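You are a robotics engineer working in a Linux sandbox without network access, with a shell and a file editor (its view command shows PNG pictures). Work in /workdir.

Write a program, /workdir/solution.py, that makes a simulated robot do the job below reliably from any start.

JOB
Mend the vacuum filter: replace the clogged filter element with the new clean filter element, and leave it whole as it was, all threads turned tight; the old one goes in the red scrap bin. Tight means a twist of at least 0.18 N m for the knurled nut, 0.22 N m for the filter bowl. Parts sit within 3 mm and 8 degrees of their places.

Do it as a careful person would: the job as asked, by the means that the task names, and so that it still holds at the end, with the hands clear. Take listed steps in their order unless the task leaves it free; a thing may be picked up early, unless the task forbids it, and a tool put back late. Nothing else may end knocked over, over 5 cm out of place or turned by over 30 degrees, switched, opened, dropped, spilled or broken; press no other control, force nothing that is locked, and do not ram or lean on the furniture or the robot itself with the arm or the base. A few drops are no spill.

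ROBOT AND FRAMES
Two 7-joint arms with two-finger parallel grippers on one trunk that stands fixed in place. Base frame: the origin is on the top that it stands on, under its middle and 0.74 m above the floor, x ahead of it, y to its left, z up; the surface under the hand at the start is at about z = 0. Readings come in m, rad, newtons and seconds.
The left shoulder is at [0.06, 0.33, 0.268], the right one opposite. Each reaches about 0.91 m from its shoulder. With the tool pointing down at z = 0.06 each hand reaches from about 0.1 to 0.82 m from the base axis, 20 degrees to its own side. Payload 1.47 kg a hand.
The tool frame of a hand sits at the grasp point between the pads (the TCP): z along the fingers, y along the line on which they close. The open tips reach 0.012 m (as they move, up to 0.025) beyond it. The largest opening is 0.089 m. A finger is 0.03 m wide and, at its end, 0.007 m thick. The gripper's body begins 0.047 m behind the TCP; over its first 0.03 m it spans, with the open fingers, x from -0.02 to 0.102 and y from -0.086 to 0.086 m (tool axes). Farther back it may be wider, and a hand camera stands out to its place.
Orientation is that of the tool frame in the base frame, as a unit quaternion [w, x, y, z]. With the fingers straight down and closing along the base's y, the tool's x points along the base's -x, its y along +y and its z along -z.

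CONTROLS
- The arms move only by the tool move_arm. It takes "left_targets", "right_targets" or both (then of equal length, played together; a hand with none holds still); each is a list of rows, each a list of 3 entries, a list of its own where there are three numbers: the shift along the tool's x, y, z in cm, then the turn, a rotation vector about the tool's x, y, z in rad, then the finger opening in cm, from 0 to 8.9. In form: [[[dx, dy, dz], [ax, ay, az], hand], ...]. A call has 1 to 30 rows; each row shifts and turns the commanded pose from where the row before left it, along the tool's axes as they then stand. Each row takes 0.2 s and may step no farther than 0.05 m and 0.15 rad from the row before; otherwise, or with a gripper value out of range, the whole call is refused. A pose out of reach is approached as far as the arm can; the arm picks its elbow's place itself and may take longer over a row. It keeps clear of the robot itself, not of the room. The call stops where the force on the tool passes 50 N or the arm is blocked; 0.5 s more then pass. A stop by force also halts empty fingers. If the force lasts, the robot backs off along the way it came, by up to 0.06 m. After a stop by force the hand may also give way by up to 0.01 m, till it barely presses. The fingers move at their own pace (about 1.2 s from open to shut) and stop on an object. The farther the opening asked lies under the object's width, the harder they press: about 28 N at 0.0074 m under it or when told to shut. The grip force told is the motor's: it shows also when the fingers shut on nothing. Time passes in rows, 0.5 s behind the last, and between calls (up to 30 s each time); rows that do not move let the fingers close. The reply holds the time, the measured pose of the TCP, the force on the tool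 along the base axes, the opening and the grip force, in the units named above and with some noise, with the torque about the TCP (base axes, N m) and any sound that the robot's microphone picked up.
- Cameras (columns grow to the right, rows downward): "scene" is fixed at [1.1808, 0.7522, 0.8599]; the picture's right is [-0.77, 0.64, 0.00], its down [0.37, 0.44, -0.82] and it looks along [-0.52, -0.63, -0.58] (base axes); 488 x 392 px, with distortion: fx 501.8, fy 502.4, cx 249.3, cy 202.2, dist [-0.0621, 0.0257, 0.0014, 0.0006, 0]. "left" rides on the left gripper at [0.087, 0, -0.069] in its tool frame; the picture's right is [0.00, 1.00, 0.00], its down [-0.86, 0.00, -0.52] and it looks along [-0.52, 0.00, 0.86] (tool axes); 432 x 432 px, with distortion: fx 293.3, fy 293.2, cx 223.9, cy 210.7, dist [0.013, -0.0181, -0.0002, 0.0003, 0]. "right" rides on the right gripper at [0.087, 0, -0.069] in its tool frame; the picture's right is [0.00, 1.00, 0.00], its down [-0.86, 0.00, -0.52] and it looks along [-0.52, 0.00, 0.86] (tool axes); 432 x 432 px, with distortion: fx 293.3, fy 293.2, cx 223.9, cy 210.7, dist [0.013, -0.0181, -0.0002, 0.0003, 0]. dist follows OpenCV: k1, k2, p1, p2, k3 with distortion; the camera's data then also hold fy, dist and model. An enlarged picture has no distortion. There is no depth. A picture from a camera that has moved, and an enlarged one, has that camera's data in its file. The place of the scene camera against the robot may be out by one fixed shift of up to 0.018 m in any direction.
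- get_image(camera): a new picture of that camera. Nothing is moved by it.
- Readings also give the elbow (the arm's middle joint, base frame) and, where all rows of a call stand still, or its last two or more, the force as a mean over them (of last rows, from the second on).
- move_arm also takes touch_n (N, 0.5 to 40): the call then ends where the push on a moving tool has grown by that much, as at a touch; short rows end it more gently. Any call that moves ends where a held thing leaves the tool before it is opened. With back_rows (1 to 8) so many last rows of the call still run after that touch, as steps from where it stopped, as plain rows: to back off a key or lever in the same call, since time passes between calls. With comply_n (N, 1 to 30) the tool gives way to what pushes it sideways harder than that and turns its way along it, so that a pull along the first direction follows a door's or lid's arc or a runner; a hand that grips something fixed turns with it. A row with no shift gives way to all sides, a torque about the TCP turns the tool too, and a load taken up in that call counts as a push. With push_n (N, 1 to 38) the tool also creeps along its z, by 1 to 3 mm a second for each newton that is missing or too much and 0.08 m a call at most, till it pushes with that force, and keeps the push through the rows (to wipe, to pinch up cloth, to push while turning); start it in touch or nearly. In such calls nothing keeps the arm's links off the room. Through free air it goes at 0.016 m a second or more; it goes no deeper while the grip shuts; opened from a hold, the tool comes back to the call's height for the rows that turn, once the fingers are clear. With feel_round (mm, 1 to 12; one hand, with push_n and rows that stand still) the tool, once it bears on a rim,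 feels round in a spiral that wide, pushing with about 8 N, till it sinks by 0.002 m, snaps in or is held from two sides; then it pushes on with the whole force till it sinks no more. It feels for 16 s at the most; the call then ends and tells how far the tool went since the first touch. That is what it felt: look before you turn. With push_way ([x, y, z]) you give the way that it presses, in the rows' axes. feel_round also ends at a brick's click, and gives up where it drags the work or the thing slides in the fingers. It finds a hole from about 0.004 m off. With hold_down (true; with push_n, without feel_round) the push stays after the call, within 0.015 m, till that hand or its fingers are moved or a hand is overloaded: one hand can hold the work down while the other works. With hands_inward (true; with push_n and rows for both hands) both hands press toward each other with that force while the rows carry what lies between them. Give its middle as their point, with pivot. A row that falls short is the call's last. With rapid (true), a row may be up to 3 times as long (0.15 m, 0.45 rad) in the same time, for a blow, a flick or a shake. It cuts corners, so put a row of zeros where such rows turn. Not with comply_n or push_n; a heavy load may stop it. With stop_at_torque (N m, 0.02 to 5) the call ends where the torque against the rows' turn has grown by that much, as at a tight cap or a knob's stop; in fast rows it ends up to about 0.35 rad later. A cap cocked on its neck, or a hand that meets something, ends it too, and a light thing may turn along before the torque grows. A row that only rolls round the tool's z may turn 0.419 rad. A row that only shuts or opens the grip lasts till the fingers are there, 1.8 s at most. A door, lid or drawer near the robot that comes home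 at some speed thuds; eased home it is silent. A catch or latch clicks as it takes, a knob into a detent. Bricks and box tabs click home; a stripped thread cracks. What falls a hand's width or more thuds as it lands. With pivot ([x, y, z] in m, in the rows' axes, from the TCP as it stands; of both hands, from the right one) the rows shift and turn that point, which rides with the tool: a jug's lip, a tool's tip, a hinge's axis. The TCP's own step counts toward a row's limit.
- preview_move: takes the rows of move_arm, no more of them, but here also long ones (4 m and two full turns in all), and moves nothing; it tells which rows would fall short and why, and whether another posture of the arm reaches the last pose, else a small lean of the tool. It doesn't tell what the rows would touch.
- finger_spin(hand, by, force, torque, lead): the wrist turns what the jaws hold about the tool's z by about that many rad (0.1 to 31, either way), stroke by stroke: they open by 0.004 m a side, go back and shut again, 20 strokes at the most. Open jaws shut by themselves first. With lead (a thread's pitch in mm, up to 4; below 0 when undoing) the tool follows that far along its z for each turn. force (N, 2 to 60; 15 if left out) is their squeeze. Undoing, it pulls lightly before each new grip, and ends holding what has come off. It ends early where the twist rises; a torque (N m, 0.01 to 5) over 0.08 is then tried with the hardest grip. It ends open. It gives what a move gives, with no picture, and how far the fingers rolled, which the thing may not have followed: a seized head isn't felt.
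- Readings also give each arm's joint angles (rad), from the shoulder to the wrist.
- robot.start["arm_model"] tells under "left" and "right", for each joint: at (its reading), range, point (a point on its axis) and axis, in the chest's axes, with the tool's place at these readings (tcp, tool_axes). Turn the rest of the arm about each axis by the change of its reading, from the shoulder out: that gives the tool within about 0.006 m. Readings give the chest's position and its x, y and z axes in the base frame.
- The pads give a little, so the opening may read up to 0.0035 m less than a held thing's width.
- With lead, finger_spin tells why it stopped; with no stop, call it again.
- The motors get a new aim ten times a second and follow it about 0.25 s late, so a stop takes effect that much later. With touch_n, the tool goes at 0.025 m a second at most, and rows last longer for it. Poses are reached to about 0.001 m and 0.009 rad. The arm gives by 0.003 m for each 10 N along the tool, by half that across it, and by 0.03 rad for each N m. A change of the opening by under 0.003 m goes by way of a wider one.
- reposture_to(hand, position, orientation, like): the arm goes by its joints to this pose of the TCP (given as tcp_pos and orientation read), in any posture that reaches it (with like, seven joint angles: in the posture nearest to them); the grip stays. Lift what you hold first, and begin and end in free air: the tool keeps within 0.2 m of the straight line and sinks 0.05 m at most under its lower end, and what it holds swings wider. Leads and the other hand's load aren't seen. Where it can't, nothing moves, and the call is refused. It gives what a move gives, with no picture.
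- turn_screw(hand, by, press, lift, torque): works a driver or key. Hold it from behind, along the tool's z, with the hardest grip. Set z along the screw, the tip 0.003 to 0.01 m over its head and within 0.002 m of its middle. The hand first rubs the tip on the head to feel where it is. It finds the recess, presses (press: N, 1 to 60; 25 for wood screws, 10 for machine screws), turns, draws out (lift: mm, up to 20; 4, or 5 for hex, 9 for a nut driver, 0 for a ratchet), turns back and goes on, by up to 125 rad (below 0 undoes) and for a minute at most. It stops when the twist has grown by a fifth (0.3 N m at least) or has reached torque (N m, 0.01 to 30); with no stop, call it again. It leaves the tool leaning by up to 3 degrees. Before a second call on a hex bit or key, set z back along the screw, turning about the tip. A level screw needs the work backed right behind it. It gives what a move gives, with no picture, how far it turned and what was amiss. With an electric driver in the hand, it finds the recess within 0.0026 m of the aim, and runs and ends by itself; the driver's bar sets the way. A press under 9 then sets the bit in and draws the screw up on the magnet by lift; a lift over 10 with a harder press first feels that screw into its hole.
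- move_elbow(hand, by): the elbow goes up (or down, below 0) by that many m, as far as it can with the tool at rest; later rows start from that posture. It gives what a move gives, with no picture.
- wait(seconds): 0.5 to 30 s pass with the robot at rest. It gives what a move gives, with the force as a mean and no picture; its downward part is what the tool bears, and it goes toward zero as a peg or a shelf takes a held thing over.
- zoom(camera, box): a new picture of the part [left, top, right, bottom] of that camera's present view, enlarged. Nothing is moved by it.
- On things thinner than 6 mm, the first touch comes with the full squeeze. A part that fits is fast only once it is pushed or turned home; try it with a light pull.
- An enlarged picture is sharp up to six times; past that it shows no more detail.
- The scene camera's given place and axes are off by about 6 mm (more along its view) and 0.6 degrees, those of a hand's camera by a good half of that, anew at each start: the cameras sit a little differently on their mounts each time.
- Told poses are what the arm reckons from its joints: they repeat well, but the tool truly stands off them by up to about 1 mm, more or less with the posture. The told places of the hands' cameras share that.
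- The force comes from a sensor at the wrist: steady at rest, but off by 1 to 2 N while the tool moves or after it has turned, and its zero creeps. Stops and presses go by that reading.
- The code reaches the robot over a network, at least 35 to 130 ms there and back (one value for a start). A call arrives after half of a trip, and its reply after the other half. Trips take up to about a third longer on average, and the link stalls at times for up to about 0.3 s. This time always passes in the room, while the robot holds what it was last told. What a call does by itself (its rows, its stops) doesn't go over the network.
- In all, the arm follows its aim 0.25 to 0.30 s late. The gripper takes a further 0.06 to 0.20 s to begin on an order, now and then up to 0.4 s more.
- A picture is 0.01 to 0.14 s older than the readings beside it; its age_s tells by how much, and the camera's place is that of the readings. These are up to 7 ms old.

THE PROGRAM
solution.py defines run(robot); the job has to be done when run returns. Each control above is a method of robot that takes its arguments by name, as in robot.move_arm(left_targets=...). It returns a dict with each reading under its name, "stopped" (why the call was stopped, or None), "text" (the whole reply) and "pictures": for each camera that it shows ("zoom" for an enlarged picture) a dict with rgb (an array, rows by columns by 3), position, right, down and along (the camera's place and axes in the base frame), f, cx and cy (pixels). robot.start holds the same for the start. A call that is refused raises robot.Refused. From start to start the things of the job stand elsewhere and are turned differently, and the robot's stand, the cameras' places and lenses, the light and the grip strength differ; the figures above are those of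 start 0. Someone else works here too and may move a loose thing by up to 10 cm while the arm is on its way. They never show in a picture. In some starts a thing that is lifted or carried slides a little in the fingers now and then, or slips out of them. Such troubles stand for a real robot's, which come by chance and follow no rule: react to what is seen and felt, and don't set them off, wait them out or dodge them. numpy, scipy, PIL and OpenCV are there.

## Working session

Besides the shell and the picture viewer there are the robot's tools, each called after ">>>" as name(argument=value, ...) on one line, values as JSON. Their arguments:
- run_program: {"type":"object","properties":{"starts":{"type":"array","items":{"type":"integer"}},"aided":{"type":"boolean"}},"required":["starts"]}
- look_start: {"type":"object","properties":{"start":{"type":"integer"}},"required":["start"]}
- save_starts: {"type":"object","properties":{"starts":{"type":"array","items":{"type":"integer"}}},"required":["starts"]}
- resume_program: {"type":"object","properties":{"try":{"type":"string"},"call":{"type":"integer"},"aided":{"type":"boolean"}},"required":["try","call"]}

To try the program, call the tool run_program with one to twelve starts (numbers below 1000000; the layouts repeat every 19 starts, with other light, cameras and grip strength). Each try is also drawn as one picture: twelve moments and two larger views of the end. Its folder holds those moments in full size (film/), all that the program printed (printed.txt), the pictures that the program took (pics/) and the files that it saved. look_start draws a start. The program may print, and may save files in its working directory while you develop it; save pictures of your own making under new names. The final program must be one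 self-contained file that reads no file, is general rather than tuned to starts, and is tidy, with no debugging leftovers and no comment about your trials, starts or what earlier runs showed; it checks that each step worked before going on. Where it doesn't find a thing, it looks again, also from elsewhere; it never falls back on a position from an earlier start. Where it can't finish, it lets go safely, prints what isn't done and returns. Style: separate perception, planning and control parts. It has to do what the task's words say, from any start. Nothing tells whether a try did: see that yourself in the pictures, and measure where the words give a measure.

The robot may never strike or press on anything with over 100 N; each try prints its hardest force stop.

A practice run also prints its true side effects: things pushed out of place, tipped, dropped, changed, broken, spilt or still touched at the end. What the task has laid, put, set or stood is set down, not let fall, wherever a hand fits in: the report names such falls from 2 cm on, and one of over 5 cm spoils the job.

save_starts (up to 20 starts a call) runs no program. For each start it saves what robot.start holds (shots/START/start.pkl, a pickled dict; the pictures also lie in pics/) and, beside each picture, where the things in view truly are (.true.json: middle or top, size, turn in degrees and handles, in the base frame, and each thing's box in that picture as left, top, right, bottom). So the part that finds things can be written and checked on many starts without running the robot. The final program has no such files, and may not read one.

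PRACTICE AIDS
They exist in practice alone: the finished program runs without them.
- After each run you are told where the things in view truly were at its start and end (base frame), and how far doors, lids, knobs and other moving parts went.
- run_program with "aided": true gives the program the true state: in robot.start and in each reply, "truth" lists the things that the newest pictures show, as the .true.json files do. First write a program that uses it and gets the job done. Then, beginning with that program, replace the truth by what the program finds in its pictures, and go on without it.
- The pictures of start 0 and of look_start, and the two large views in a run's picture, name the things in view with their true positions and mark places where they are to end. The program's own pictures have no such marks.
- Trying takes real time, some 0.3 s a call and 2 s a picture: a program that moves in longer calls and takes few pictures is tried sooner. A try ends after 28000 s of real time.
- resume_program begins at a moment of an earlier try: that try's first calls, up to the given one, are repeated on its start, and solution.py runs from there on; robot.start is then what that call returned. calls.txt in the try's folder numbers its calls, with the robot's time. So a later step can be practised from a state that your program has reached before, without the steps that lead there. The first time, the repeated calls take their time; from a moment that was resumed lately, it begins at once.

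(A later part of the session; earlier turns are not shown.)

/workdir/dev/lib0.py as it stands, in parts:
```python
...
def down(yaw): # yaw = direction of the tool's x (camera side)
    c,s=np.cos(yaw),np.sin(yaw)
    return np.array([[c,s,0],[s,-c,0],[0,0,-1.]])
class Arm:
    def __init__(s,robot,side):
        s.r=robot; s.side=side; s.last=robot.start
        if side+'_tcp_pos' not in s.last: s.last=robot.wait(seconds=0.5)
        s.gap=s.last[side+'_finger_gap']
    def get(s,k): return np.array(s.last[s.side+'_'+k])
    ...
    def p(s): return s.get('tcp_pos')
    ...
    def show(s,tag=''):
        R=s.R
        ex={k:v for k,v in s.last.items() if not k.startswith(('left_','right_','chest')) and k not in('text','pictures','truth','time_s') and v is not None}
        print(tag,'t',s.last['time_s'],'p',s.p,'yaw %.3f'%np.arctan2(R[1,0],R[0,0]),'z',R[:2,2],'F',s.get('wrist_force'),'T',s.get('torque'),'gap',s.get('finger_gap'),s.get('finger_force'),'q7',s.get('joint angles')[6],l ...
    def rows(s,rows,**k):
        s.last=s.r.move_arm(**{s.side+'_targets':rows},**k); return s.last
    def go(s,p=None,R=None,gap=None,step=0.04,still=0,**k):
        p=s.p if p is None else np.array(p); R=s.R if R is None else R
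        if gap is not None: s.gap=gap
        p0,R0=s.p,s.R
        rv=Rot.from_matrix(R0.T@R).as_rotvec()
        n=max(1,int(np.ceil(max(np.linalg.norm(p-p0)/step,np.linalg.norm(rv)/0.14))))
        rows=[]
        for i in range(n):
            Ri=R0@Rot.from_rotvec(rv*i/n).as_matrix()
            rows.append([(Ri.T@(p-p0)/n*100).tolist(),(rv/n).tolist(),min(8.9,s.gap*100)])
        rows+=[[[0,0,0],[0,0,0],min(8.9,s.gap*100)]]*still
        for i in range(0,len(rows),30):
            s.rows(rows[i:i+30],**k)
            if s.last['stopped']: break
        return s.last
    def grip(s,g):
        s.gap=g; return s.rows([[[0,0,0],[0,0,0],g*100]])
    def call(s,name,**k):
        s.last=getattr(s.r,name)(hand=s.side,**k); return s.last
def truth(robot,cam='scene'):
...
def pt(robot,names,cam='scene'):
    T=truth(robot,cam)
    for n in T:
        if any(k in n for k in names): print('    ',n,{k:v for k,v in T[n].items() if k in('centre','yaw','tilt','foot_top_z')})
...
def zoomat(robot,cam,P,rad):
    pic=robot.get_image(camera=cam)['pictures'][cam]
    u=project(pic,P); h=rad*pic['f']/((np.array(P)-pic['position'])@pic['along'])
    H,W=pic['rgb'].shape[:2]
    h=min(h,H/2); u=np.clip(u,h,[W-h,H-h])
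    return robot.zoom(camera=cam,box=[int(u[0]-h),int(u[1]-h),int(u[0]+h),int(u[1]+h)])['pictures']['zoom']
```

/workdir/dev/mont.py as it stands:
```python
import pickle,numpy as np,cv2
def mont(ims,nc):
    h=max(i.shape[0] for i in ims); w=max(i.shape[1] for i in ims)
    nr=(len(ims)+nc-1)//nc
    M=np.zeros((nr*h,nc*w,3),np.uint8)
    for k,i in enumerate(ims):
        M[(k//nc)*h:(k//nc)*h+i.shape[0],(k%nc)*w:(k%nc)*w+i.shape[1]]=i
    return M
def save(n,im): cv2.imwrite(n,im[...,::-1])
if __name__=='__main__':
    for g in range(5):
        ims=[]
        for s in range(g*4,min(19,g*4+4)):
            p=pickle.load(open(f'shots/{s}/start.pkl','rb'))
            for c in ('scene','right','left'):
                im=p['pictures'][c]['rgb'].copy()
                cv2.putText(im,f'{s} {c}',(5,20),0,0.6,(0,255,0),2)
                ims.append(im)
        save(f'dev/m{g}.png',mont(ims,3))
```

>>> run_program(starts=[3], aided=true)

```text
start 3: the program ran to its end; ended at 138 s after 35 calls; force stops 0; side effects: none; picture: runs/004_start3/film.png
truly, at the start (base frame, m): clean filter element middle [0.163, -0.254, 0.028], turned -131.0 degrees; baffle cap middle [0.29, -0.07, 0.1], turned -90.0 degrees; knurled nut middle [0.29, -0.07, 0.114], turned -90.0 degrees; filter bowl middle [0.29, -0.07, 0.088], turned -90.0 degrees; clogged filter element middle [0.29, -0.07, 0.07], turned -90.0 degrees; leaflet middle [0.546, 0.027, 0.133], turned -109.0 degrees; red scrap bin middle [0.227, 0.222, 0.038], turned -117.0 degrees
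truly, at the end (base frame, m): clean filter element middle [0.163, -0.254, 0.028], turned -131.0 degrees; baffle cap middle [0.29, -0.07, 0.1], turned -90.0 degrees; knurled nut middle [0.29, -0.07, 0.114], turned -90.0 degrees; filter bowl middle [0.29, -0.07, 0.094], turned -54.0 degrees; clogged filter element middle [0.29, -0.07, 0.07], turned -90.0 degrees; leaflet middle [0.546, 0.027, 0.133], turned -109.0 degrees; red scrap bin middle [0.227, 0.222, 0.038], turned -117.0 degrees
.0095] F [-0.1  0.8  0.7] T [-0.09  0.05 -0.03] gap 0.0699 0.1 q7 -2.719 [('fingers rolled', -3.142), ('strokes', 2)]
     filter bowl {'centre': [0.29, -0.07, 0.089], 'yaw': 126.0, 'tilt': 0, 'foot_top_z': [0.043, 0.135]}
spin t 58.4 p [ 0.2898 -0.0696  0.1156] yaw -2.518 z [-0.0025  0.0013] F [-0.4  0.   0.5] T [ 0.02  0.01 -0.03] gap 0.0699 0.1 q7 -2.71 [('fingers rolled', -3.142), ('strokes', 2)]
     filter bowl {'centre': [0.29, -0.07, 0.09], 'yaw': -54.0, 'tilt': 0, 'foot_top_z': [0.044, 0.136]}
spin t 78.1 p [ 0.2895 -0.0695  0.1167] yaw -2.515 z [-0.0019 -0.0006] F [-0.6 -0.2  0.6] T [ 0.06 -0.02 -0.03] gap 0.0699 0.0 q7 -2.712 [('fingers rolled', -3.142), ('strokes', 2)]
     filter bowl {'centre': [0.29, -0.07, 0.091], 'yaw': 126.0, 'tilt': 0, 'foot_top_z': [0.045, 0.137]}
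spin t 97.8 p [ 0.2895 -0.0698  0.1179] yaw -2.518 z [ 0.0012 -0.0038] F [-0.1  0.4  0.3] T [-0.04  0.05 -0.03] gap 0.0699 0.1 q7 -2.705 [('fingers rolled', -3.142), ('strokes', 2)]
     filter bowl {'centre': [0.29, -0.07, 0.092], 'yaw': -54.0, 'tilt': 0, 'foot_top_z': [0.046, 0.138]}
spin t 117.6 p [ 0.2896 -0.0698  0.119 ] yaw -2.515 z [0.0007 0.0044] F [-0.2  0.2  0.7] T [ 0.    0.03 -0.03] gap 0.0699 0.0 q7 -2.714 [('fingers rolled', -3.142), ('strokes', 2)]
     filter bowl {'centre': [0.29, -0.07, 0.093], 'yaw': 126.0, 'tilt': 0, 'foot_top_z': [0.047, 0.139]}
spin t 138.1 p [ 0.2897 -0.0697  0.1207] yaw -2.518 z [-0.0044  0.0007] F [-0.5 -0.1  0.5] T [ 0.04 -0.01 -0.02] gap 0.0699 0.1 q7 -2.71 [('fingers rolled', -3.142), ('strokes', 2)]
     filter bowl {'centre': [0.29, -0.07, 0.094], 'yaw': -54.0, 'tilt': 0, 'foot_top_z': [0.048, 0.14]}
time_s: 138.1
left_tcp_pos: [0.3002, 0.3304, 0.4]
left_orientation: [0.0, 0.0, 1.0, 0.0]
left_wrist_force: [-0.1, -0.1, -0.1]
left_mean force: [0.01, -0.08, 0.04]
left_torque: [0.02, 0.0, 0.0]
left_finger_gap: 0.0889
left_finger_force: 0.1
left_joint angles: [0.55, -0.808, -0.288, 2.161, -0.209, 1.765, -2.834]
left_elbow: [-0.083, 0.4352, 0.5071]
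right_tcp_pos: [0.2897, -0.0697, 0.1207]
right_orientation: [-0.002, -0.307, 0.952, 0.001]
right_wrist_force: [-0.5, -0.1, 0.5]
right_mean force: [-0.34, 0.08, 0.49]
right_torque: [0.04, -0.01, -0.02]
right_finger_gap: 0.0699
right_finger_force: 0.1
right_joint angles: [1.529, -0.307, -0.693, 2.623, -0.272, 0.778, -2.71]
right_elbow: [0.0911, -0.381, 0.5601]
chest position: [0.0002, 0.0, 0.2679]
chest axes: [[1.0, 0.0, 0.0], [0.0, 1.0, 0.0], [0.0, 0.0, 1.0]]
fingers rolled: -3.142
strokes: 2
```

```bash
cd /workdir; head -22 runs/004_start3/printed.txt; cat > dev/pics.py <<'E'
import sys,glob; sys.path.insert(0,'/workdir/dev')
from mont import *
run=glob.glob(f'/workdir/runs/{int(sys.argv[1]):03d}_*')[0]
pat=sys.argv[2] if len(sys.argv)>2 else '*'
fs=[f for p in pat.split(',') for f in sorted(glob.glob(f'{run}/pics/{p}.png')) if '/000_' not in f or p.startswith('000')]
nc=int(sys.argv[3]) if len(sys.argv)>3 else 3
sc=float(sys.argv[4]) if len(sys.argv)>4 else 1
ims=[]
for f in fs:
    im=cv2.imread(f)[...,::-1].copy(); im=cv2.resize(im,None,fx=sc,fy=sc,interpolation=cv2.INTER_AREA); cv2.putText(im,f.split('/')[-1][:-4],(3,14),0,0.5,(0,255,0),1); ims.append(im)
save('/workdir/dev/m.png',mont(ims,nc)); print(len(fs))
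E
python3 dev/pics.py 4
```

```text
 t 2.0 p [0.3    0.331  0.3997] yaw 3.142 z [ 0.    -0.002] F [ 0.1 -0.2  0. ] T [0.03 0.02 0.  ] gap 0.0889 0.1 q7 -2.836 [("left joints allow a turn about the tool's z of", [1.745, -6.283])]
 t 4.1 p [ 0.2892 -0.0706  0.1993] yaw 3.142 z [-0.002 -0.002] F [-0.2  0.3  0.8] T [-0.03 -0.02  0.01] gap 0.0889 0.2 q7 -2.155 [("right joints allow a turn about the tool's z of", [6.109, -1.745])]
 t 5.0 p [ 0.2906 -0.0698  0.2005] yaw -3.140 z [0. 0.] F [0.1 0.  0.6] T [0.01 0.02 0.  ] gap 0.0889 0.1 q7 -2.157 [("right joints allow a turn about the tool's z of", [6.109, -1.745])]
 t 5.9 p [ 0.2906 -0.0698  0.2005] yaw -3.140 z [0. 0.] F [0.1 0.  0.6] T [0.   0.02 0.01] gap 0.0889 0.0 q7 -2.157 [("right joints allow a turn about the tool's z of", [6.109, -1.745])]
 t 7.3 p [ 0.2898 -0.0707  0.1489] yaw -3.140 z [-0.002 -0.002] F [-0.4 -0.6  0. ] T [ 0.1  -0.05  0.  ] gap 0.0889 0.0 q7 -2.173 [("right joints allow a turn about the tool's z of", [6.109, -1.571])]
 t 9.0 p [ 0.2902 -0.0696  0.1123] yaw 3.134 z [-0.002  0.   ] F [-0.1  0.   0.5] T [0.   0.   0.01] gap 0.0889 0.0 q7 -2.183 [("right joints allow a turn about the tool's z of", [5.411, -1.571])]
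grip t 11.3 p [ 0.2899 -0.0697  0.1125] yaw 3.134 z [ 0.006 -0.   ] F [-0.2  0.1  0.4] T [-0.03 -0.01  0.  ] gap 0.0559 27.3 q7 -2.175 [("right joints allow a turn about the tool's z of", [5.411, -1.571])]
turn t 12.3 p [ 0.29   -0.0697  0.1125] yaw -3.136 z [ 0.006 -0.002] F [-0.8 -2.5  1.7] T [ 0.   -0.04 -0.4 ] gap 0.0559 27.3 q7 -2.185 [("right joints allow a turn about the tool's z of", [5.411, -1.571])]
turn t 13.2 p [ 0.29   -0.0697  0.1125] yaw -3.104 z [ 0.006  -0.0019] F [-0.6 -2.5  1.6] T [ 0.03  0.03 -0.4 ] gap 0.0559 27.2 q7 -2.218 [("right joints allow a turn about the tool's z of", [5.411, -0.873])]
turn t 14.1 p [ 0.29   -0.0697  0.1126] yaw -3.074 z [ 0.0061 -0.0018] F [-1.3 -2.4  1.5] T [ 0.03 -0.05 -0.4 ] gap 0.0559 27.4 q7 -2.248 [("right joints allow a turn about the tool's z of", [5.585, -1.396])]
turn t 15.0 p [ 0.2899 -0.0697  0.1126] yaw -3.042 z [ 0.0061 -0.0017] F [-1.2 -2.7  1.6] T [ 0.08  0.   -0.39] gap 0.0559 27.1 q7 -2.278 [("right joints allow a turn about the tool's z of", [5.585, -1.396])]
turn t 15.9 p [ 0.2899 -0.0697  0.1126] yaw -3.012 z [ 0.0061 -0.0016] F [-1.4 -2.3  1.7] T [ 0.02 -0.06 -0.37] gap 0.0559 27.6 q7 -2.309 [("right joints allow a turn about the tool's z of", [5.585, -1.396])]
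turn t 16.8 p [ 0.2899 -0.0697  0.1126] yaw -2.975 z [0.006  0.0005] F [-0.2 -2.6  1.5] T [ 0.03  0.09 -0.34] gap 0.0559 27.6 q7 -2.344 [("right joints allow a turn about the tool's z of", [5.585, -1.396])]
     filter bowl {'centre': [0.29, -0.07, 0.088], 'yaw': -80.0, 'tilt': 0, 'foot_top_z': [0.042, 0.134]}
turn t 17.8 p [ 0.2899 -0.0697  0.1126] yaw -2.828 z [0.0059 0.0009] F [-0.7 -2.7  1.7] T [ 0.04  0.05 -0.22] gap 0.0559 27.5 q7 -2.485 [("right joints allow a turn about the tool's z of", [5.76, -1.222])]
turn t 18.7 p [ 0.2899 -0.0696  0.1127] yaw -2.673 z [0.0054 0.0033] F [-0.5 -2.5  1.7] T [ 0.05  0.05 -0.09] gap 0.0559 27.2 q7 -2.621 [("right joints allow a turn about the tool's z of", [5.934, -1.047])]
turn t 19.6 p [ 0.2899 -0.0696  0.1127] yaw -2.520 z [0.0032 0.0031] F [-0.5 -2.6  2.2] T [-0.02  0.   -0.08] gap 0.0559 27.1 q7 -2.772 [("right joints allow a turn about the tool's z of", [6.109, -0.873])]
     filter bowl {'centre': [0.29, -0.07, 0.088], 'yaw': -54.0, 'tilt': 0, 'foot_top_z': [0.042, 0.134]}
spin t 38.7 p [ 0.2897 -0.07    0.1137] yaw -2.515 z [-0.0031  0.0095] F [-0.1  0.8  0.7] T [-0.09  0.05 -0.03] gap 0.0699 0.1 q7 -2.719 [('fingers rolled', -3.142), ('strokes', 2)]
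     filter bowl {'centre': [0.29, -0.07, 0.089], 'yaw': 126.0, 'tilt': 0, 'foot_top_z': [0.043, 0.135]}
spin t 58.4 p [ 0.2898 -0.0696  0.1156] yaw -2.518 z [-0.0025  0.0013] F [-0.4  0.   0.5] T [ 0.02  0.01 -0.03] gap 0.0699 0.1 q7 -2.71 [('fingers rolled', -3.142), ('strokes', 2)]
     filter bowl {'centre': [0.29, -0.07, 0.09], 'yaw': -54.0, 'tilt': 0, 'foot_top_z': [0.044, 0.136]}
13
```

View /workdir/dev/m.png

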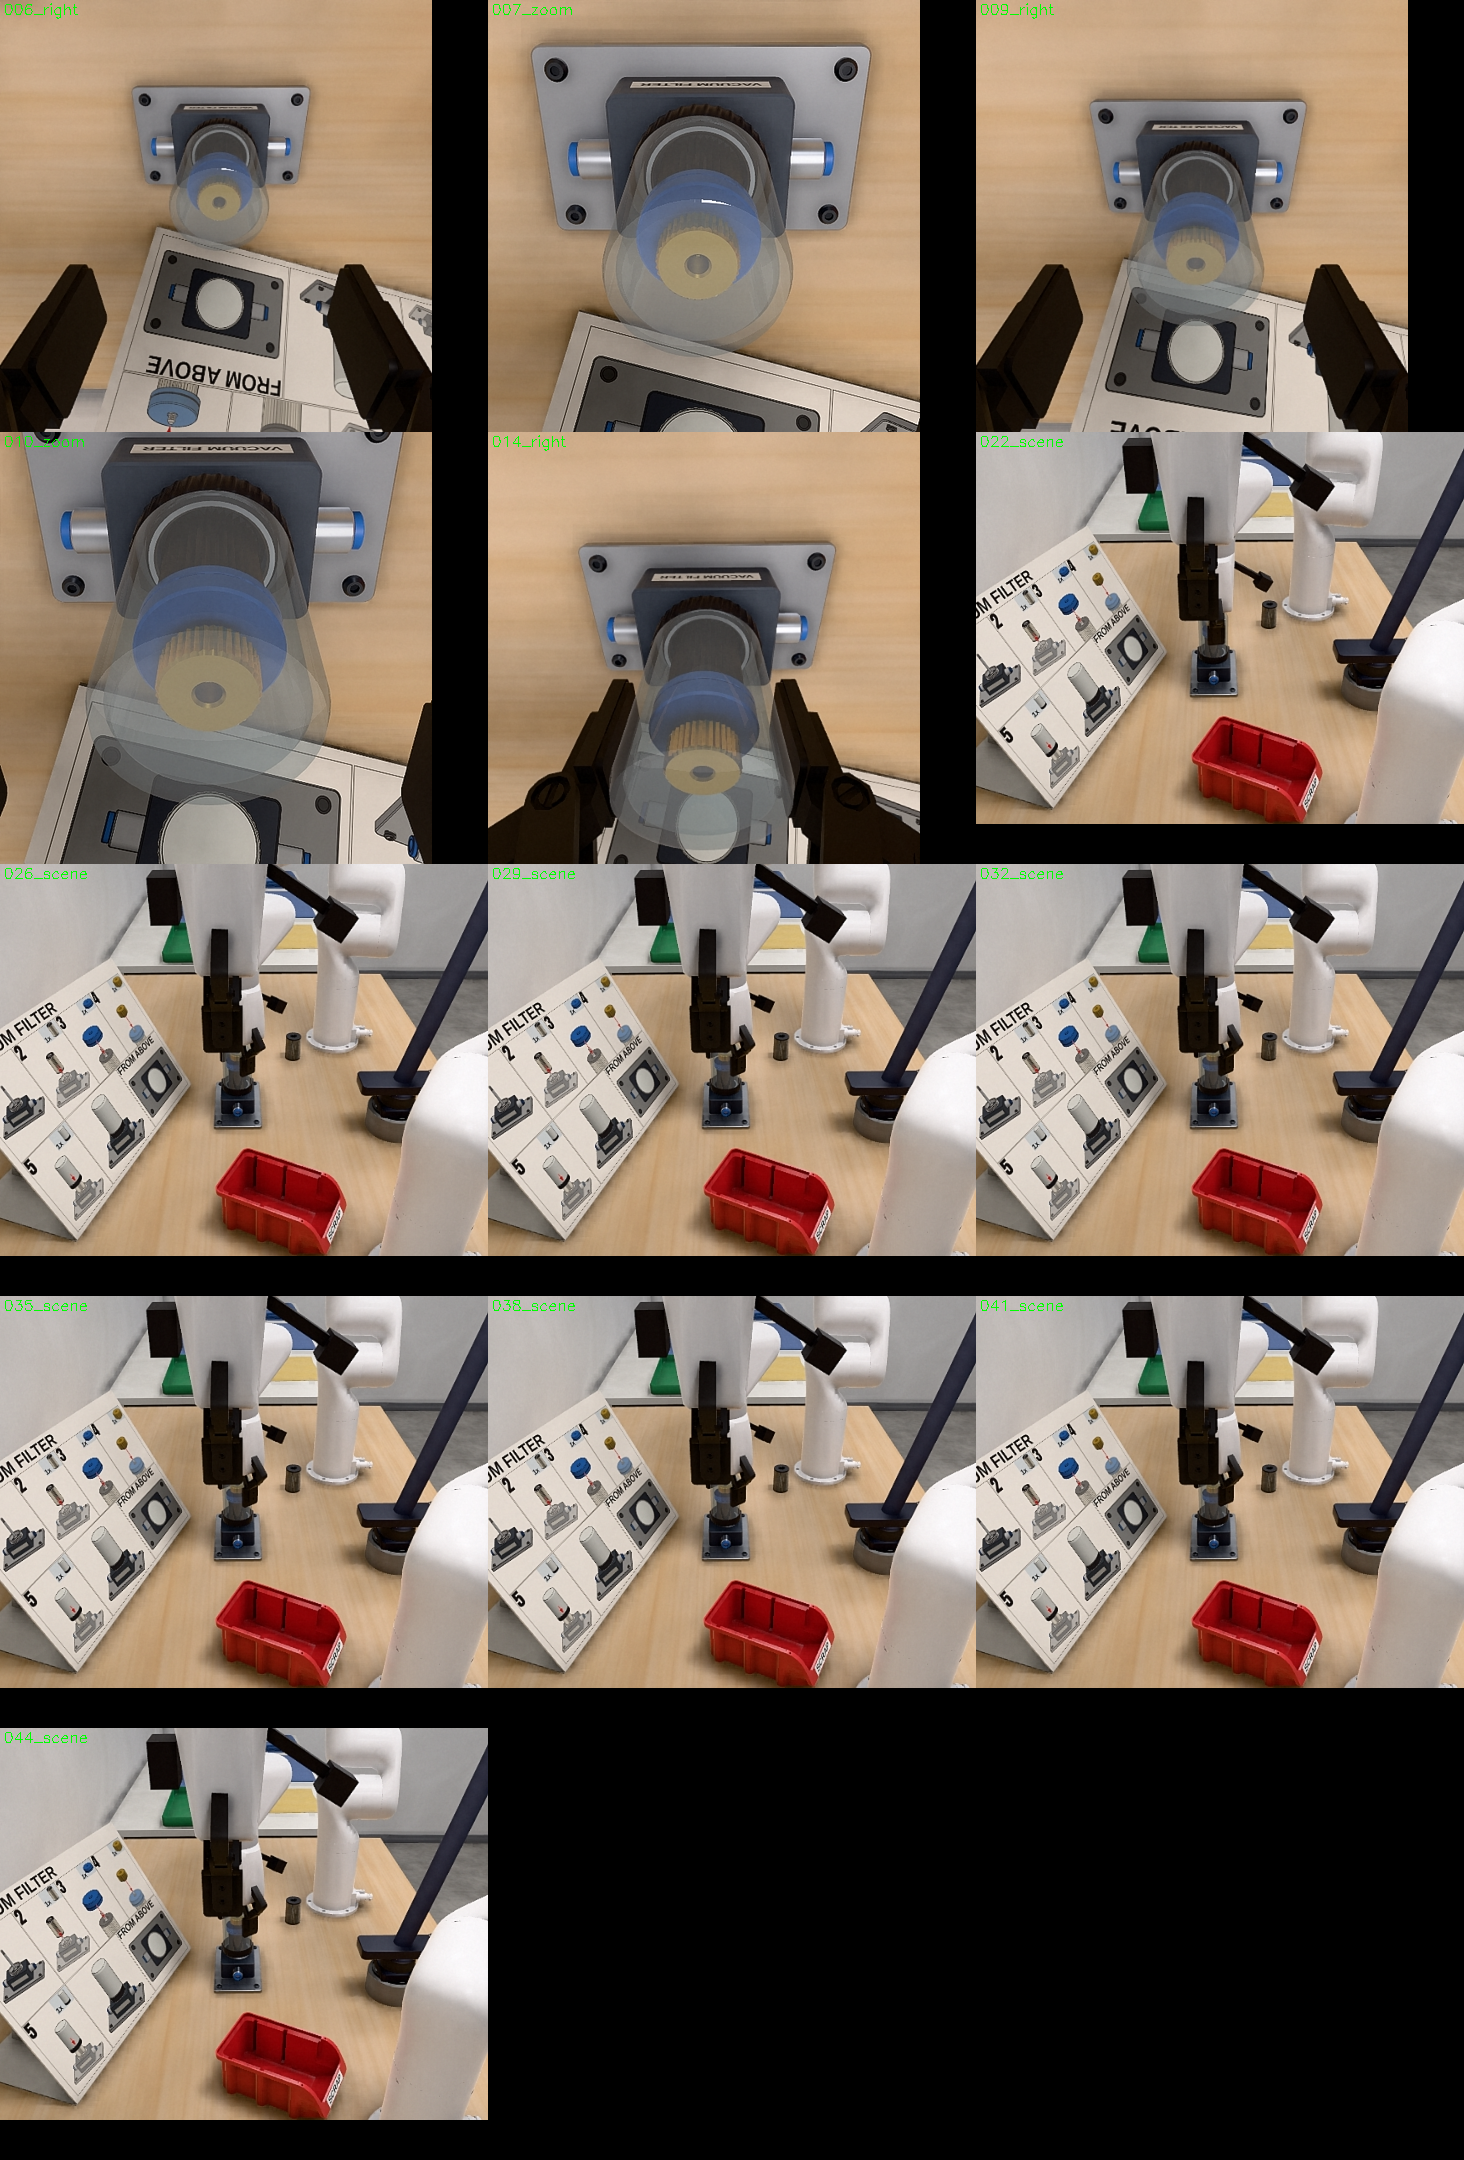

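```bash
cd /workdir; tail -3 runs/004_start3/calls.txt; cat dev/lib0.py - > solution.py <<'E'
def run(robot):
    a=Arm(robot,'right'); l=Arm(robot,'left')
    F=np.array([0.29,-0.07,0])
    Z=np.array([0,0,1.])
    l.go([0.45,0.45,0.45]); l.show()
    for i in range(6):
        a.call('finger_spin',by=-1.57,lead=-2,force=15); a.show('spin')
        pt(robot,['bowl'])
        if a.get('finger_force')>3: break
    a.gap=0
    a.go(a.p+0.003*Z); a.show()
    a.go(a.p+0.11*Z,step=0.01); a.show()
    pt(robot,['bowl'],'right')
    zoomat(robot,'scene',F+0.1*Z,0.08)
    B=np.array([0.33,-0.25,0])
    a.go(B+a.p[2]*Z,down(np.pi))
    a.go(B+0.085*Z,down(np.pi)); a.show()
    a.go(B+0.06*Z,touch_n=3,step=0.002); a.show('touch')
    a.grip(0.089); a.go(B+0.2*Z)
    pt(robot,['bowl'],'right')
    a.go(F+0.2*Z); a.go(F+0.15*Z); 
    zoomat(robot,'right',F+0.1*Z,0.06)
    a.go(F+0.134*Z,gap=0.045,step=0.005); a.show()
    a.go(gap=0.032,still=4)
    a.go(F+0.11*Z,touch_n=3,step=0.001); a.show('touch cap')
    a.go(a.p+0.003*Z);a.show()
    a.grip(0); a.show()
    for i in range(6):
        a.rows([[[0,0,0],[0,0,-0.08],0]]); a.show('turn')
    pt(robot,['nut'],'right')
    for i in range(12):
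        a.call('finger_spin',by=-3.14,lead=-1.25,force=15); a.show('spin')
        pt(robot,['nut'])
        if a.get('finger_force')>3: break
E
```

```text
33 117.8 s get_image
34 138.1 s finger_spin
35 138.2 s get_image
```

>>> resume_program(try="004_start3", call=34, aided=true)

```text
start 3: the program ran to its end; ended at 550 s after 64 calls; force stops 0; side effects: filter nut is still touched; picture: runs/005_start3/film.png
truly, at the start (base frame, m): clean filter element middle [0.163, -0.254, 0.028], turned -131.0 degrees; baffle cap middle [0.29, -0.07, 0.1], turned -90.0 degrees; knurled nut middle [0.29, -0.07, 0.114], turned -90.0 degrees; filter bowl middle [0.29, -0.07, 0.088], turned -90.0 degrees; clogged filter element middle [0.29, -0.07, 0.07], turned -90.0 degrees; leaflet middle [0.546, 0.027, 0.133], turned -109.0 degrees; red scrap bin middle [0.227, 0.222, 0.038], turned -117.0 degrees
truly, at the end (base frame, m): clean filter element middle [0.163, -0.254, 0.028], turned -131.0 degrees; baffle cap middle [0.29, -0.07, 0.1], turned -89.0 degrees; knurled nut middle [0.29, -0.07, 0.124], turned -78.0 degrees; filter bowl middle [0.33, -0.25, 0.046], turned -111.0 degrees; clogged filter element middle [0.29, -0.07, 0.07], turned -90.0 degrees; leaflet middle [0.546, 0.027, 0.133], turned -109.0 degrees; red scrap bin middle [0.227, 0.222, 0.038], turned -117.0 degrees
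'fingers rolled', -3.142), ('strokes', 2)]
     knurled nut {'centre': [0.29, -0.07, 0.116], 'yaw': -79.0, 'tilt': 0, 'foot_top_z': [0.108, 0.124]}
spin t 411.4 p [ 0.2898 -0.0694  0.1348] yaw -2.655 z [-0.0024 -0.0068] F [-0.5  0.7  0.2] T [-0.09 -0.02 -0.02] gap 0.038 0.1 q7 -2.553 [('fingers rolled', -3.142), ('strokes', 2)]
     knurled nut {'centre': [0.29, -0.07, 0.116], 'yaw': 102.0, 'tilt': 0, 'foot_top_z': [0.108, 0.124]}
spin t 431.4 p [ 0.2895 -0.0696  0.1353] yaw -2.659 z [ 0.0019 -0.0078] F [-0.3  0.1 -0.1] T [ 0.    0.   -0.02] gap 0.038 0.0 q7 -2.548 [('fingers rolled', -3.142), ('strokes', 2)]
     knurled nut {'centre': [0.29, -0.07, 0.117], 'yaw': -78.0, 'tilt': 0, 'foot_top_z': [0.109, 0.125]}
spin t 451.4 p [ 0.2897 -0.0695  0.1358] yaw -2.657 z [ 0.0053 -0.0049] F [-0.5  0.8  0.3] T [-0.11 -0.02 -0.02] gap 0.038 0.0 q7 -2.548 [('fingers rolled', -3.142), ('strokes', 2)]
     knurled nut {'centre': [0.29, -0.07, 0.117], 'yaw': 102.0, 'tilt': 0, 'foot_top_z': [0.109, 0.125]}
spin t 471.4 p [ 0.2895 -0.0697  0.1362] yaw -2.653 z [ 0.0107 -0.0015] F [-0.1  0.5  0.2] T [-0.06  0.03 -0.02] gap 0.038 0.1 q7 -2.55 [('fingers rolled', -3.142), ('strokes', 2)]
     knurled nut {'centre': [0.29, -0.07, 0.118], 'yaw': -78.0, 'tilt': 0, 'foot_top_z': [0.11, 0.126]}
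spin t 491.1 p [ 0.2895 -0.0698  0.1364] yaw -2.651 z [0.0053 0.0034] F [-0.4  0.8  0.3] T [-0.1  -0.01 -0.02] gap 0.038 0.1 q7 -2.557 [('fingers rolled', -3.142), ('strokes', 2)]
     knurled nut {'centre': [0.29, -0.07, 0.118], 'yaw': 102.0, 'tilt': 0, 'foot_top_z': [0.11, 0.126]}
spin t 511.1 p [ 0.2899 -0.0696  0.1374] yaw -2.657 z [0.     0.0082] F [-0.5  0.3  0.8] T [-0.03 -0.03 -0.02] gap 0.038 0.3 q7 -2.555 [('fingers rolled', -3.142), ('strokes', 2)]
     knurled nut {'centre': [0.29, -0.07, 0.119], 'yaw': -78.0, 'tilt': 0, 'foot_top_z': [0.111, 0.127]}
spin t 531.9 p [ 0.2895 -0.0697  0.1379] yaw -2.659 z [-0.0019  0.0078] F [-0.4  0.6  0.5] T [-0.06 -0.01 -0.03] gap 0.038 0.1 q7 -2.555 [('fingers rolled', -3.142), ('strokes', 2)]
     knurled nut {'centre': [0.29, -0.07, 0.119], 'yaw': 102.0, 'tilt': 0, 'foot_top_z': [0.111, 0.127]}
spin t 549.6 p [ 0.2889 -0.0699  0.1433] yaw -2.659 z [-0.0077  0.0063] F [-0.4  0.3 -0.3] T [-0.03 -0.02 -0.03] gap 0.0252 28.7 q7 -2.555 [('stopped', 'it has come off its thread and is still held'), ('fingers rolled', -3.142), ('strokes', 2)]
     knurled nut {'centre': [0.29, -0.07, 0.124], 'yaw': -78.0, 'tilt': 0, 'foot_top_z': [0.116, 0.132]}
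```

```bash
cd /workdir; sed 's/"right joints allow a turn about the tool.s z of"/allow/' runs/005*/printed.txt
```

```text
 t 139.8 p [0.4502 0.4503 0.4502] yaw 3.142 z [-0.004 -0.002] F [ 0.1  0.  -0.1] T [0.   0.   0.02] gap 0.0889 0.1 q7 -2.95 [("left joints allow a turn about the tool's z of", [0.524, -6.283])]
spin t 159.9 p [ 0.2902 -0.0696  0.1205] yaw -2.229 z [-0.0072 -0.0035] F [-0.5  0.1  0.1] T [ 0.01  0.01 -0.04] gap 0.0699 0.1 q7 -2.985 [('stopped', 'it turns too hard, or the strokes slip, at about 1.07 N m'), ('fingers rolled', -0.314), ('strokes', 2)]
     filter bowl {'centre': [0.29, -0.07, 0.094], 'yaw': -56.0, 'tilt': 0, 'foot_top_z': [0.048, 0.14]}
spin t 190.3 p [ 0.2898 -0.0694  0.1221] yaw -2.798 z [-0.0056 -0.003 ] F [-0.3  0.1  0.6] T [ 0.   -0.01 -0.01] gap 0.0699 0.2 q7 -2.489 [('fingers rolled', -1.571), ('strokes', 3)]
     filter bowl {'centre': [0.29, -0.07, 0.094], 'yaw': -52.0, 'tilt': 0, 'foot_top_z': [0.048, 0.14]}
spin t 203.7 p [ 0.2891 -0.0706  0.1222] yaw -2.630 z [-0.0072 -0.004 ] F [0.3 0.2 0.8] T [-0.01  0.09 -0.02] gap 0.0699 0.1 q7 -2.653 [('stopped', 'it turns too hard, or the strokes slip, at about 1.10 N m'), ('fingers rolled', -0.192), ('strokes', 2)]
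     filter bowl {'centre': [0.29, -0.07, 0.094], 'yaw': -57.0, 'tilt': 0, 'foot_top_z': [0.048, 0.14]}
spin t 217.7 p [ 0.2891 -0.0707  0.1223] yaw -2.197 z [-0.0053 -0.0072] F [-0.3  0.8  0.5] T [-0.09  0.04 -0.04] gap 0.0699 0.0 q7 -3.047 [('stopped', 'it turns too hard, or the strokes slip, at about 1.03 N m'), ('fingers rolled', -0.454), ('strokes', 2)]
     filter bowl {'centre': [0.29, -0.07, 0.094], 'yaw': -57.0, 'tilt': 0, 'foot_top_z': [0.048, 0.14]}
spin t 247.9 p [ 0.29   -0.0695  0.1238] yaw -2.751 z [ 0.0008 -0.0039] F [-0.1 -0.1  0.5] T [ 0.03  0.01 -0.01] gap 0.0699 0.1 q7 -2.513 [('fingers rolled', -1.571), ('strokes', 3)]
     filter bowl {'centre': [0.29, -0.07, 0.094], 'yaw': -52.0, 'tilt': 0, 'foot_top_z': [0.048, 0.14]}
spin t 279.9 p [ 0.2906 -0.0685  0.1246] yaw -2.115 z [-0.0054  0.0015] F [0.3 0.6 0.3] T [-0.06  0.14 -0.04] gap 0.0699 0.0 q7 -3.06 [('fingers rolled', -1.571), ('strokes', 4)]
     filter bowl {'centre': [0.29, -0.07, 0.094], 'yaw': -52.0, 'tilt': 0, 'foot_top_z': [0.048, 0.14]}
 t 282.4 p [ 0.2905 -0.0686  0.1283] yaw -2.113 z [-0.0037  0.0025] F [-0.3  0.1  0.3] T [ 0.01  0.06 -0.05] gap 0.0559 27.4 q7 -3.056 [(allow, [6.283, -0.524])]
 t 286.3 p [ 0.2913 -0.0688  0.2373] yaw -2.113 z [-0.0072  0.0005] F [-0.5  0.8 -0.6] T [-0.08  0.03 -0.05] gap 0.0559 27.4 q7 -3.03 [(allow, [6.283, -0.873])]
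     filter bowl {'centre': [0.291, -0.07, 0.205], 'yaw': -52.0, 'tilt': 0, 'foot_top_z': [0.159, 0.251]}
 t 290.5 p [ 0.3301 -0.2492  0.0852] yaw 3.140 z [0. 0.] F [-0.2 -0.5 -0.1] T [ 0.08 -0.03  0.01] gap 0.0559 26.9 q7 -2.391 [(allow, [6.283, -1.047])]
touch t 292.4 p [ 0.3305 -0.2493  0.0782] yaw 3.142 z [0.    0.002] F [ 0.4  0.2 -0.2] T [-0.06  0.08  0.  ] gap 0.0559 27.0 q7 -2.395 [('stopped', "stopped in row 6 (right hand): the force on the tool changed by as much as was asked; the commanded pose now lies on the row's line, as far along as the tool got"), (allow, [6.283, -1.047]), ('stopped in row 6 (right hand)', "the force on the tool changed by as much as was asked; the commanded pose now lies on the row's line, as far along as the tool got")]
     filter bowl {'centre': [0.33, -0.25, 0.046], 'yaw': -111.0, 'tilt': 0, 'foot_top_z': [0.0, 0.092]}
 t 300.3 p [ 0.2903 -0.0699  0.1344] yaw 3.140 z [0.    0.004] F [0.1 0.5 0. ] T [-0.08  0.02 -0.01] gap 0.0447 0.1 q7 -2.135 [(allow, [5.411, -1.571])]
touch cap t 304.4 p [ 0.2904 -0.0697  0.1307] yaw 3.140 z [0.    0.004] F [-0.1  0.4  0.6] T [-0.06  0.    0.01] gap 0.0317 0.1 q7 -2.136 [('stopped', "stopped in row 6 (right hand): the force on the tool changed by as much as was asked; the commanded pose now lies on the row's line, as far along as the tool got"), (allow, [5.411, -1.571]), ('stopped in row 6 (right hand)', "the force on the tool changed by as much as was asked; the commanded pose now lies on the row's line, as far along as the tool got")]
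 t 305.2 p [ 0.2904 -0.0695  0.1338] yaw 3.140 z [0.    0.004] F [-0.3  0.4  0.2] T [-0.05 -0.04  0.  ] gap 0.0317 0.1 q7 -2.135 [(allow, [5.411, -1.571])]
 t 306.6 p [ 0.2904 -0.0696  0.1337] yaw 3.140 z [0.    0.004] F [-0.3  0.2  0.2] T [-0.08 -0.05  0.01] gap 0.026 28.1 q7 -2.135 [(allow, [5.411, -1.571])]
turn t 307.4 p [ 0.2907 -0.0695  0.1337] yaw -3.066 z [-0.0002  0.004 ] F [ 0.2  0.8 -0.1] T [-0.04  0.   -0.17] gap 0.026 27.4 q7 -2.21 [(allow, [5.585, -1.396])]
turn t 308.3 p [ 0.2899 -0.0695  0.1336] yaw -2.985 z [0.0018 0.0021] F [-0.1  1.   0.2] T [-0.13  0.03 -0.09] gap 0.0255 28.3 q7 -2.283 [(allow, [5.585, -1.396])]
turn t 309.2 p [ 0.29   -0.0697  0.1336] yaw -2.909 z [0.0018 0.0022] F [-0.3  0.3  0. ] T [-0.09  0.02 -0.19] gap 0.0252 27.9 q7 -2.356 [(allow, [5.76, -1.396])]
turn t 310.1 p [ 0.2902 -0.0697  0.1335] yaw -2.834 z [0.0014 0.0043] F [0.2 0.5 0.1] T [-0.03  0.09 -0.26] gap 0.0252 27.9 q7 -2.429 [(allow, [5.76, -1.222])]
turn t 311.0 p [ 0.2902 -0.0696  0.1336] yaw -2.753 z [-0.0008  0.0039] F [-0.2  0.9  0.2] T [-0.12  0.08 -0.28] gap 0.0252 28.4 q7 -2.506 [(allow, [6.283, -1.222])]
turn t 311.9 p [ 0.2902 -0.0696  0.1336] yaw -2.671 z [-0.0009  0.0039] F [-0.3  0.   0.1] T [-0.03 -0.03 -0.19] gap 0.0252 28.5 q7 -2.585 [(allow, [5.934, -1.047])]
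     knurled nut {'centre': [0.29, -0.07, 0.114], 'yaw': -79.0, 'tilt': 0, 'foot_top_z': [0.106, 0.122]}
spin t 331.2 p [ 0.291  -0.0692  0.1339] yaw -2.669 z [-0.0014  0.0058] F [0.2 0.5 0. ] T [-0.07  0.08 -0.02] gap 0.0385 0.1 q7 -2.553 [('fingers rolled', -3.142), ('strokes', 2)]
     knurled nut {'centre': [0.29, -0.07, 0.114], 'yaw': 101.0, 'tilt': 0, 'foot_top_z': [0.106, 0.122]}
spin t 351.2 p [ 0.2892 -0.07    0.1339] yaw -2.659 z [-0.0034  0.0053] F [-0.3  0.9  0.2] T [-0.12  0.   -0.02] gap 0.0385 0.0 q7 -2.555 [('fingers rolled', -3.142), ('strokes', 2)]
     knurled nut {'centre': [0.29, -0.07, 0.115], 'yaw': -78.0, 'tilt': 0, 'foot_top_z': [0.107, 0.123]}
spin t 371.4 p [ 0.2894 -0.0699  0.1343] yaw -2.663 z [-0.0102 -0.0004] F [0.1 0.4 0.2] T [-0.05  0.06 -0.02] gap 0.0385 0.0 q7 -2.56 [('fingers rolled', -3.142), ('strokes', 2)]
     knurled nut {'centre': [0.29, -0.07, 0.115], 'yaw': 101.0, 'tilt': 0, 'foot_top_z': [0.107, 0.123]}
spin t 391.4 p [ 0.2895 -0.0697  0.1344] yaw -2.659 z [-0.0049 -0.0053] F [-0.1  0.2  0. ] T [-0.02  0.04 -0.02] gap 0.0385 0.1 q7 -2.555 [('fingers rolled', -3.142), ('strokes', 2)]
     knurled nut {'centre': [0.29, -0.07, 0.116], 'yaw': -79.0, 'tilt': 0, 'foot_top_z': [0.108, 0.124]}
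spin t 411.4 p [ 0.2898 -0.0694  0.1348] yaw -2.655 z [-0.0024 -0.0068] F [-0.5  0.7  0.2] T [-0.09 -0.02 -0.02] gap 0.038 0.1 q7 -2.553 [('fingers rolled', -3.142), ('strokes', 2)]
     knurled nut {'centre': [0.29, -0.07, 0.116], 'yaw': 102.0, 'tilt': 0, 'foot_top_z': [0.108, 0.124]}
spin t 431.4 p [ 0.2895 -0.0696  0.1353] yaw -2.659 z [ 0.0019 -0.0078] F [-0.3  0.1 -0.1] T [ 0.    0.   -0.02] gap 0.038 0.0 q7 -2.548 [('fingers rolled', -3.142), ('strokes', 2)]
     knurled nut {'centre': [0.29, -0.07, 0.117], 'yaw': -78.0, 'tilt': 0, 'foot_top_z': [0.109, 0.125]}
spin t 451.4 p [ 0.2897 -0.0695  0.1358] yaw -2.657 z [ 0.0053 -0.0049] F [-0.5  0.8  0.3] T [-0.11 -0.02 -0.02] gap 0.038 0.0 q7 -2.548 [('fingers rolled', -3.142), ('strokes', 2)]
     knurled nut {'centre': [0.29, -0.07, 0.117], 'yaw': 102.0, 'tilt': 0, 'foot_top_z': [0.109, 0.125]}
spin t 471.4 p [ 0.2895 -0.0697  0.1362] yaw -2.653 z [ 0.0107 -0.0015] F [-0.1  0.5  0.2] T [-0.06  0.03 -0.02] gap 0.038 0.1 q7 -2.55 [('fingers rolled', -3.142), ('strokes', 2)]
     knurled nut {'centre': [0.29, -0.07, 0.118], 'yaw': -78.0, 'tilt': 0, 'foot_top_z': [0.11, 0.126]}
spin t 491.1 p [ 0.2895 -0.0698  0.1364] yaw -2.651 z [0.0053 0.0034] F [-0.4  0.8  0.3] T [-0.1  -0.01 -0.02] gap 0.038 0.1 q7 -2.557 [('fingers rolled', -3.142), ('strokes', 2)]
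     knurled nut {'centre': [0.29, -0.07, 0.118], 'yaw': 102.0, 'tilt': 0, 'foot_top_z': [0.11, 0.126]}
spin t 511.1 p [ 0.2899 -0.0696  0.1374] yaw -2.657 z [0.     0.0082] F [-0.5  0.3  0.8] T [-0.03 -0.03 -0.02] gap 0.038 0.3 q7 -2.555 [('fingers rolled', -3.142), ('strokes', 2)]
     knurled nut {'centre': [0.29, -0.07, 0.119], 'yaw': -78.0, 'tilt': 0, 'foot_top_z': [0.111, 0.127]}
spin t 531.9 p [ 0.2895 -0.0697  0.1379] yaw -2.659 z [-0.0019  0.0078] F [-0.4  0.6  0.5] T [-0.06 -0.01 -0.03] gap 0.038 0.1 q7 -2.555 [('fingers rolled', -3.142), ('strokes', 2)]
     knurled nut {'centre': [0.29, -0.07, 0.119], 'yaw': 102.0, 'tilt': 0, 'foot_top_z': [0.111, 0.127]}
spin t 549.6 p [ 0.2889 -0.0699  0.1433] yaw -2.659 z [-0.0077  0.0063] F [-0.4  0.3 -0.3] T [-0.03 -0.02 -0.03] gap 0.0252 28.7 q7 -2.555 [('stopped', 'it has come off its thread and is still held'), ('fingers rolled', -3.142), ('strokes', 2)]
     knurled nut {'centre': [0.29, -0.07, 0.124], 'yaw': -78.0, 'tilt': 0, 'foot_top_z': [0.116, 0.132]}
```

```bash
cd /workdir; python3 - <<'E'
s=open('dev/lib0.py').read()
s=s.replace("s.gap=s.last[side+'_finger_gap']","s.gap=s.last[side+'_finger_gap'] if s.last[side+'_finger_force']<3 else 0; s.cp=s.p; s.cR=s.R")
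s=s.replace("""ex={k:v for k,v in s.last.items() if not k.startswith(('left_','right_','chest'))""","""ex={k[:14]:(v[:110] if isinstance(v,str) else v) for k,v in s.last.items() if not k.startswith(('left','right','chest','stopped in'))""")
s=s.replace("""        s.last=s.r.move_arm(**{s.side+'_targets':rows},**k); return s.last""","""        s.last=s.r.move_arm(**{s.side+'_targets':rows},**k)
        for r in rows:
            s.cp=s.cp+s.cR@np.array(r[0])/100; s.cR=s.cR@Rot.from_rotvec(r[1]).as_matrix()
        if s.last['stopped'] or 'push_n' in k:
            s.cp=np.r_[s.cp[:2],s.p[2]] if np.linalg.norm(s.cp[:2]-s.p[:2])<0.002 else s.p
            rv=Rot.from_matrix(s.cR.T@s.R).as_rotvec(); s.cR=s.cR@Rot.from_rotvec([0,0,rv[2]]).as_matrix()
        return s.last
    def roll(s,ang,dz=0,per=0.41,pre=0,**k):
        n=int(np.ceil(abs(ang)/per))
        return s.rows([[[0,0,0],[0,0,0],s.gap*100]]*pre+[[[0,0,dz*100/n],[0,0,ang/n],s.gap*100]]*n,**k)""")
s=s.replace("p=s.p if p is None else np.array(p); R=s.R if R is None else R","p=s.cp if p is None else np.array(p); R=s.cR if R is None else R").replace("p0,R0=s.p,s.R","p0,R0=s.cp,s.cR")
s=s.replace("s.last=getattr(s.r,name)(hand=s.side,**k); return","s.last=getattr(s.r,name)(hand=s.side,**k); s.cp=s.p; s.cR=s.R; return")
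open('dev/lib0.py','w').write(s)
E
cat dev/lib0.py - > solution.py <<'E'
def run(robot):
    a=Arm(robot,'right'); l=Arm(robot,'left')
    F=np.array([0.29,-0.07,0])
    Z=np.array([0,0,1.])
    l.go([0.45,0.45,0.45]); l.show()
    a.go(F+0.2*Z,down(np.pi)); a.show()
    a.roll(4.6); a.show()
    a.go(F+0.115*Z,gap=0.072,step=0.02); a.show()
    for i in range(4):
        a.grip(0.0); a.show('grip')
        try: a.roll(-4.6,-0.002*4.6/6.283)
        except robot.Refused as e:
            print(e); a.roll(-4.6)
        a.show('turned')
        a.gap=0.066; a.roll(4.6,pre=1); a.show('back')
    pt(robot,['bowl'])
    a.grip(0.0); a.show('grip')
    a.go(a.cp+0.0015*Z); a.show('pull')
    for i in range(10):
        a.roll(-0.15,-0.002*0.15/6.283); a.show('t')
    pt(robot,['bowl'])
    for i in range(6):
        a.go(a.cp+0.001*Z); a.show('pull')
    pt(robot,['bowl'])
E
```

```text
(no output)
```

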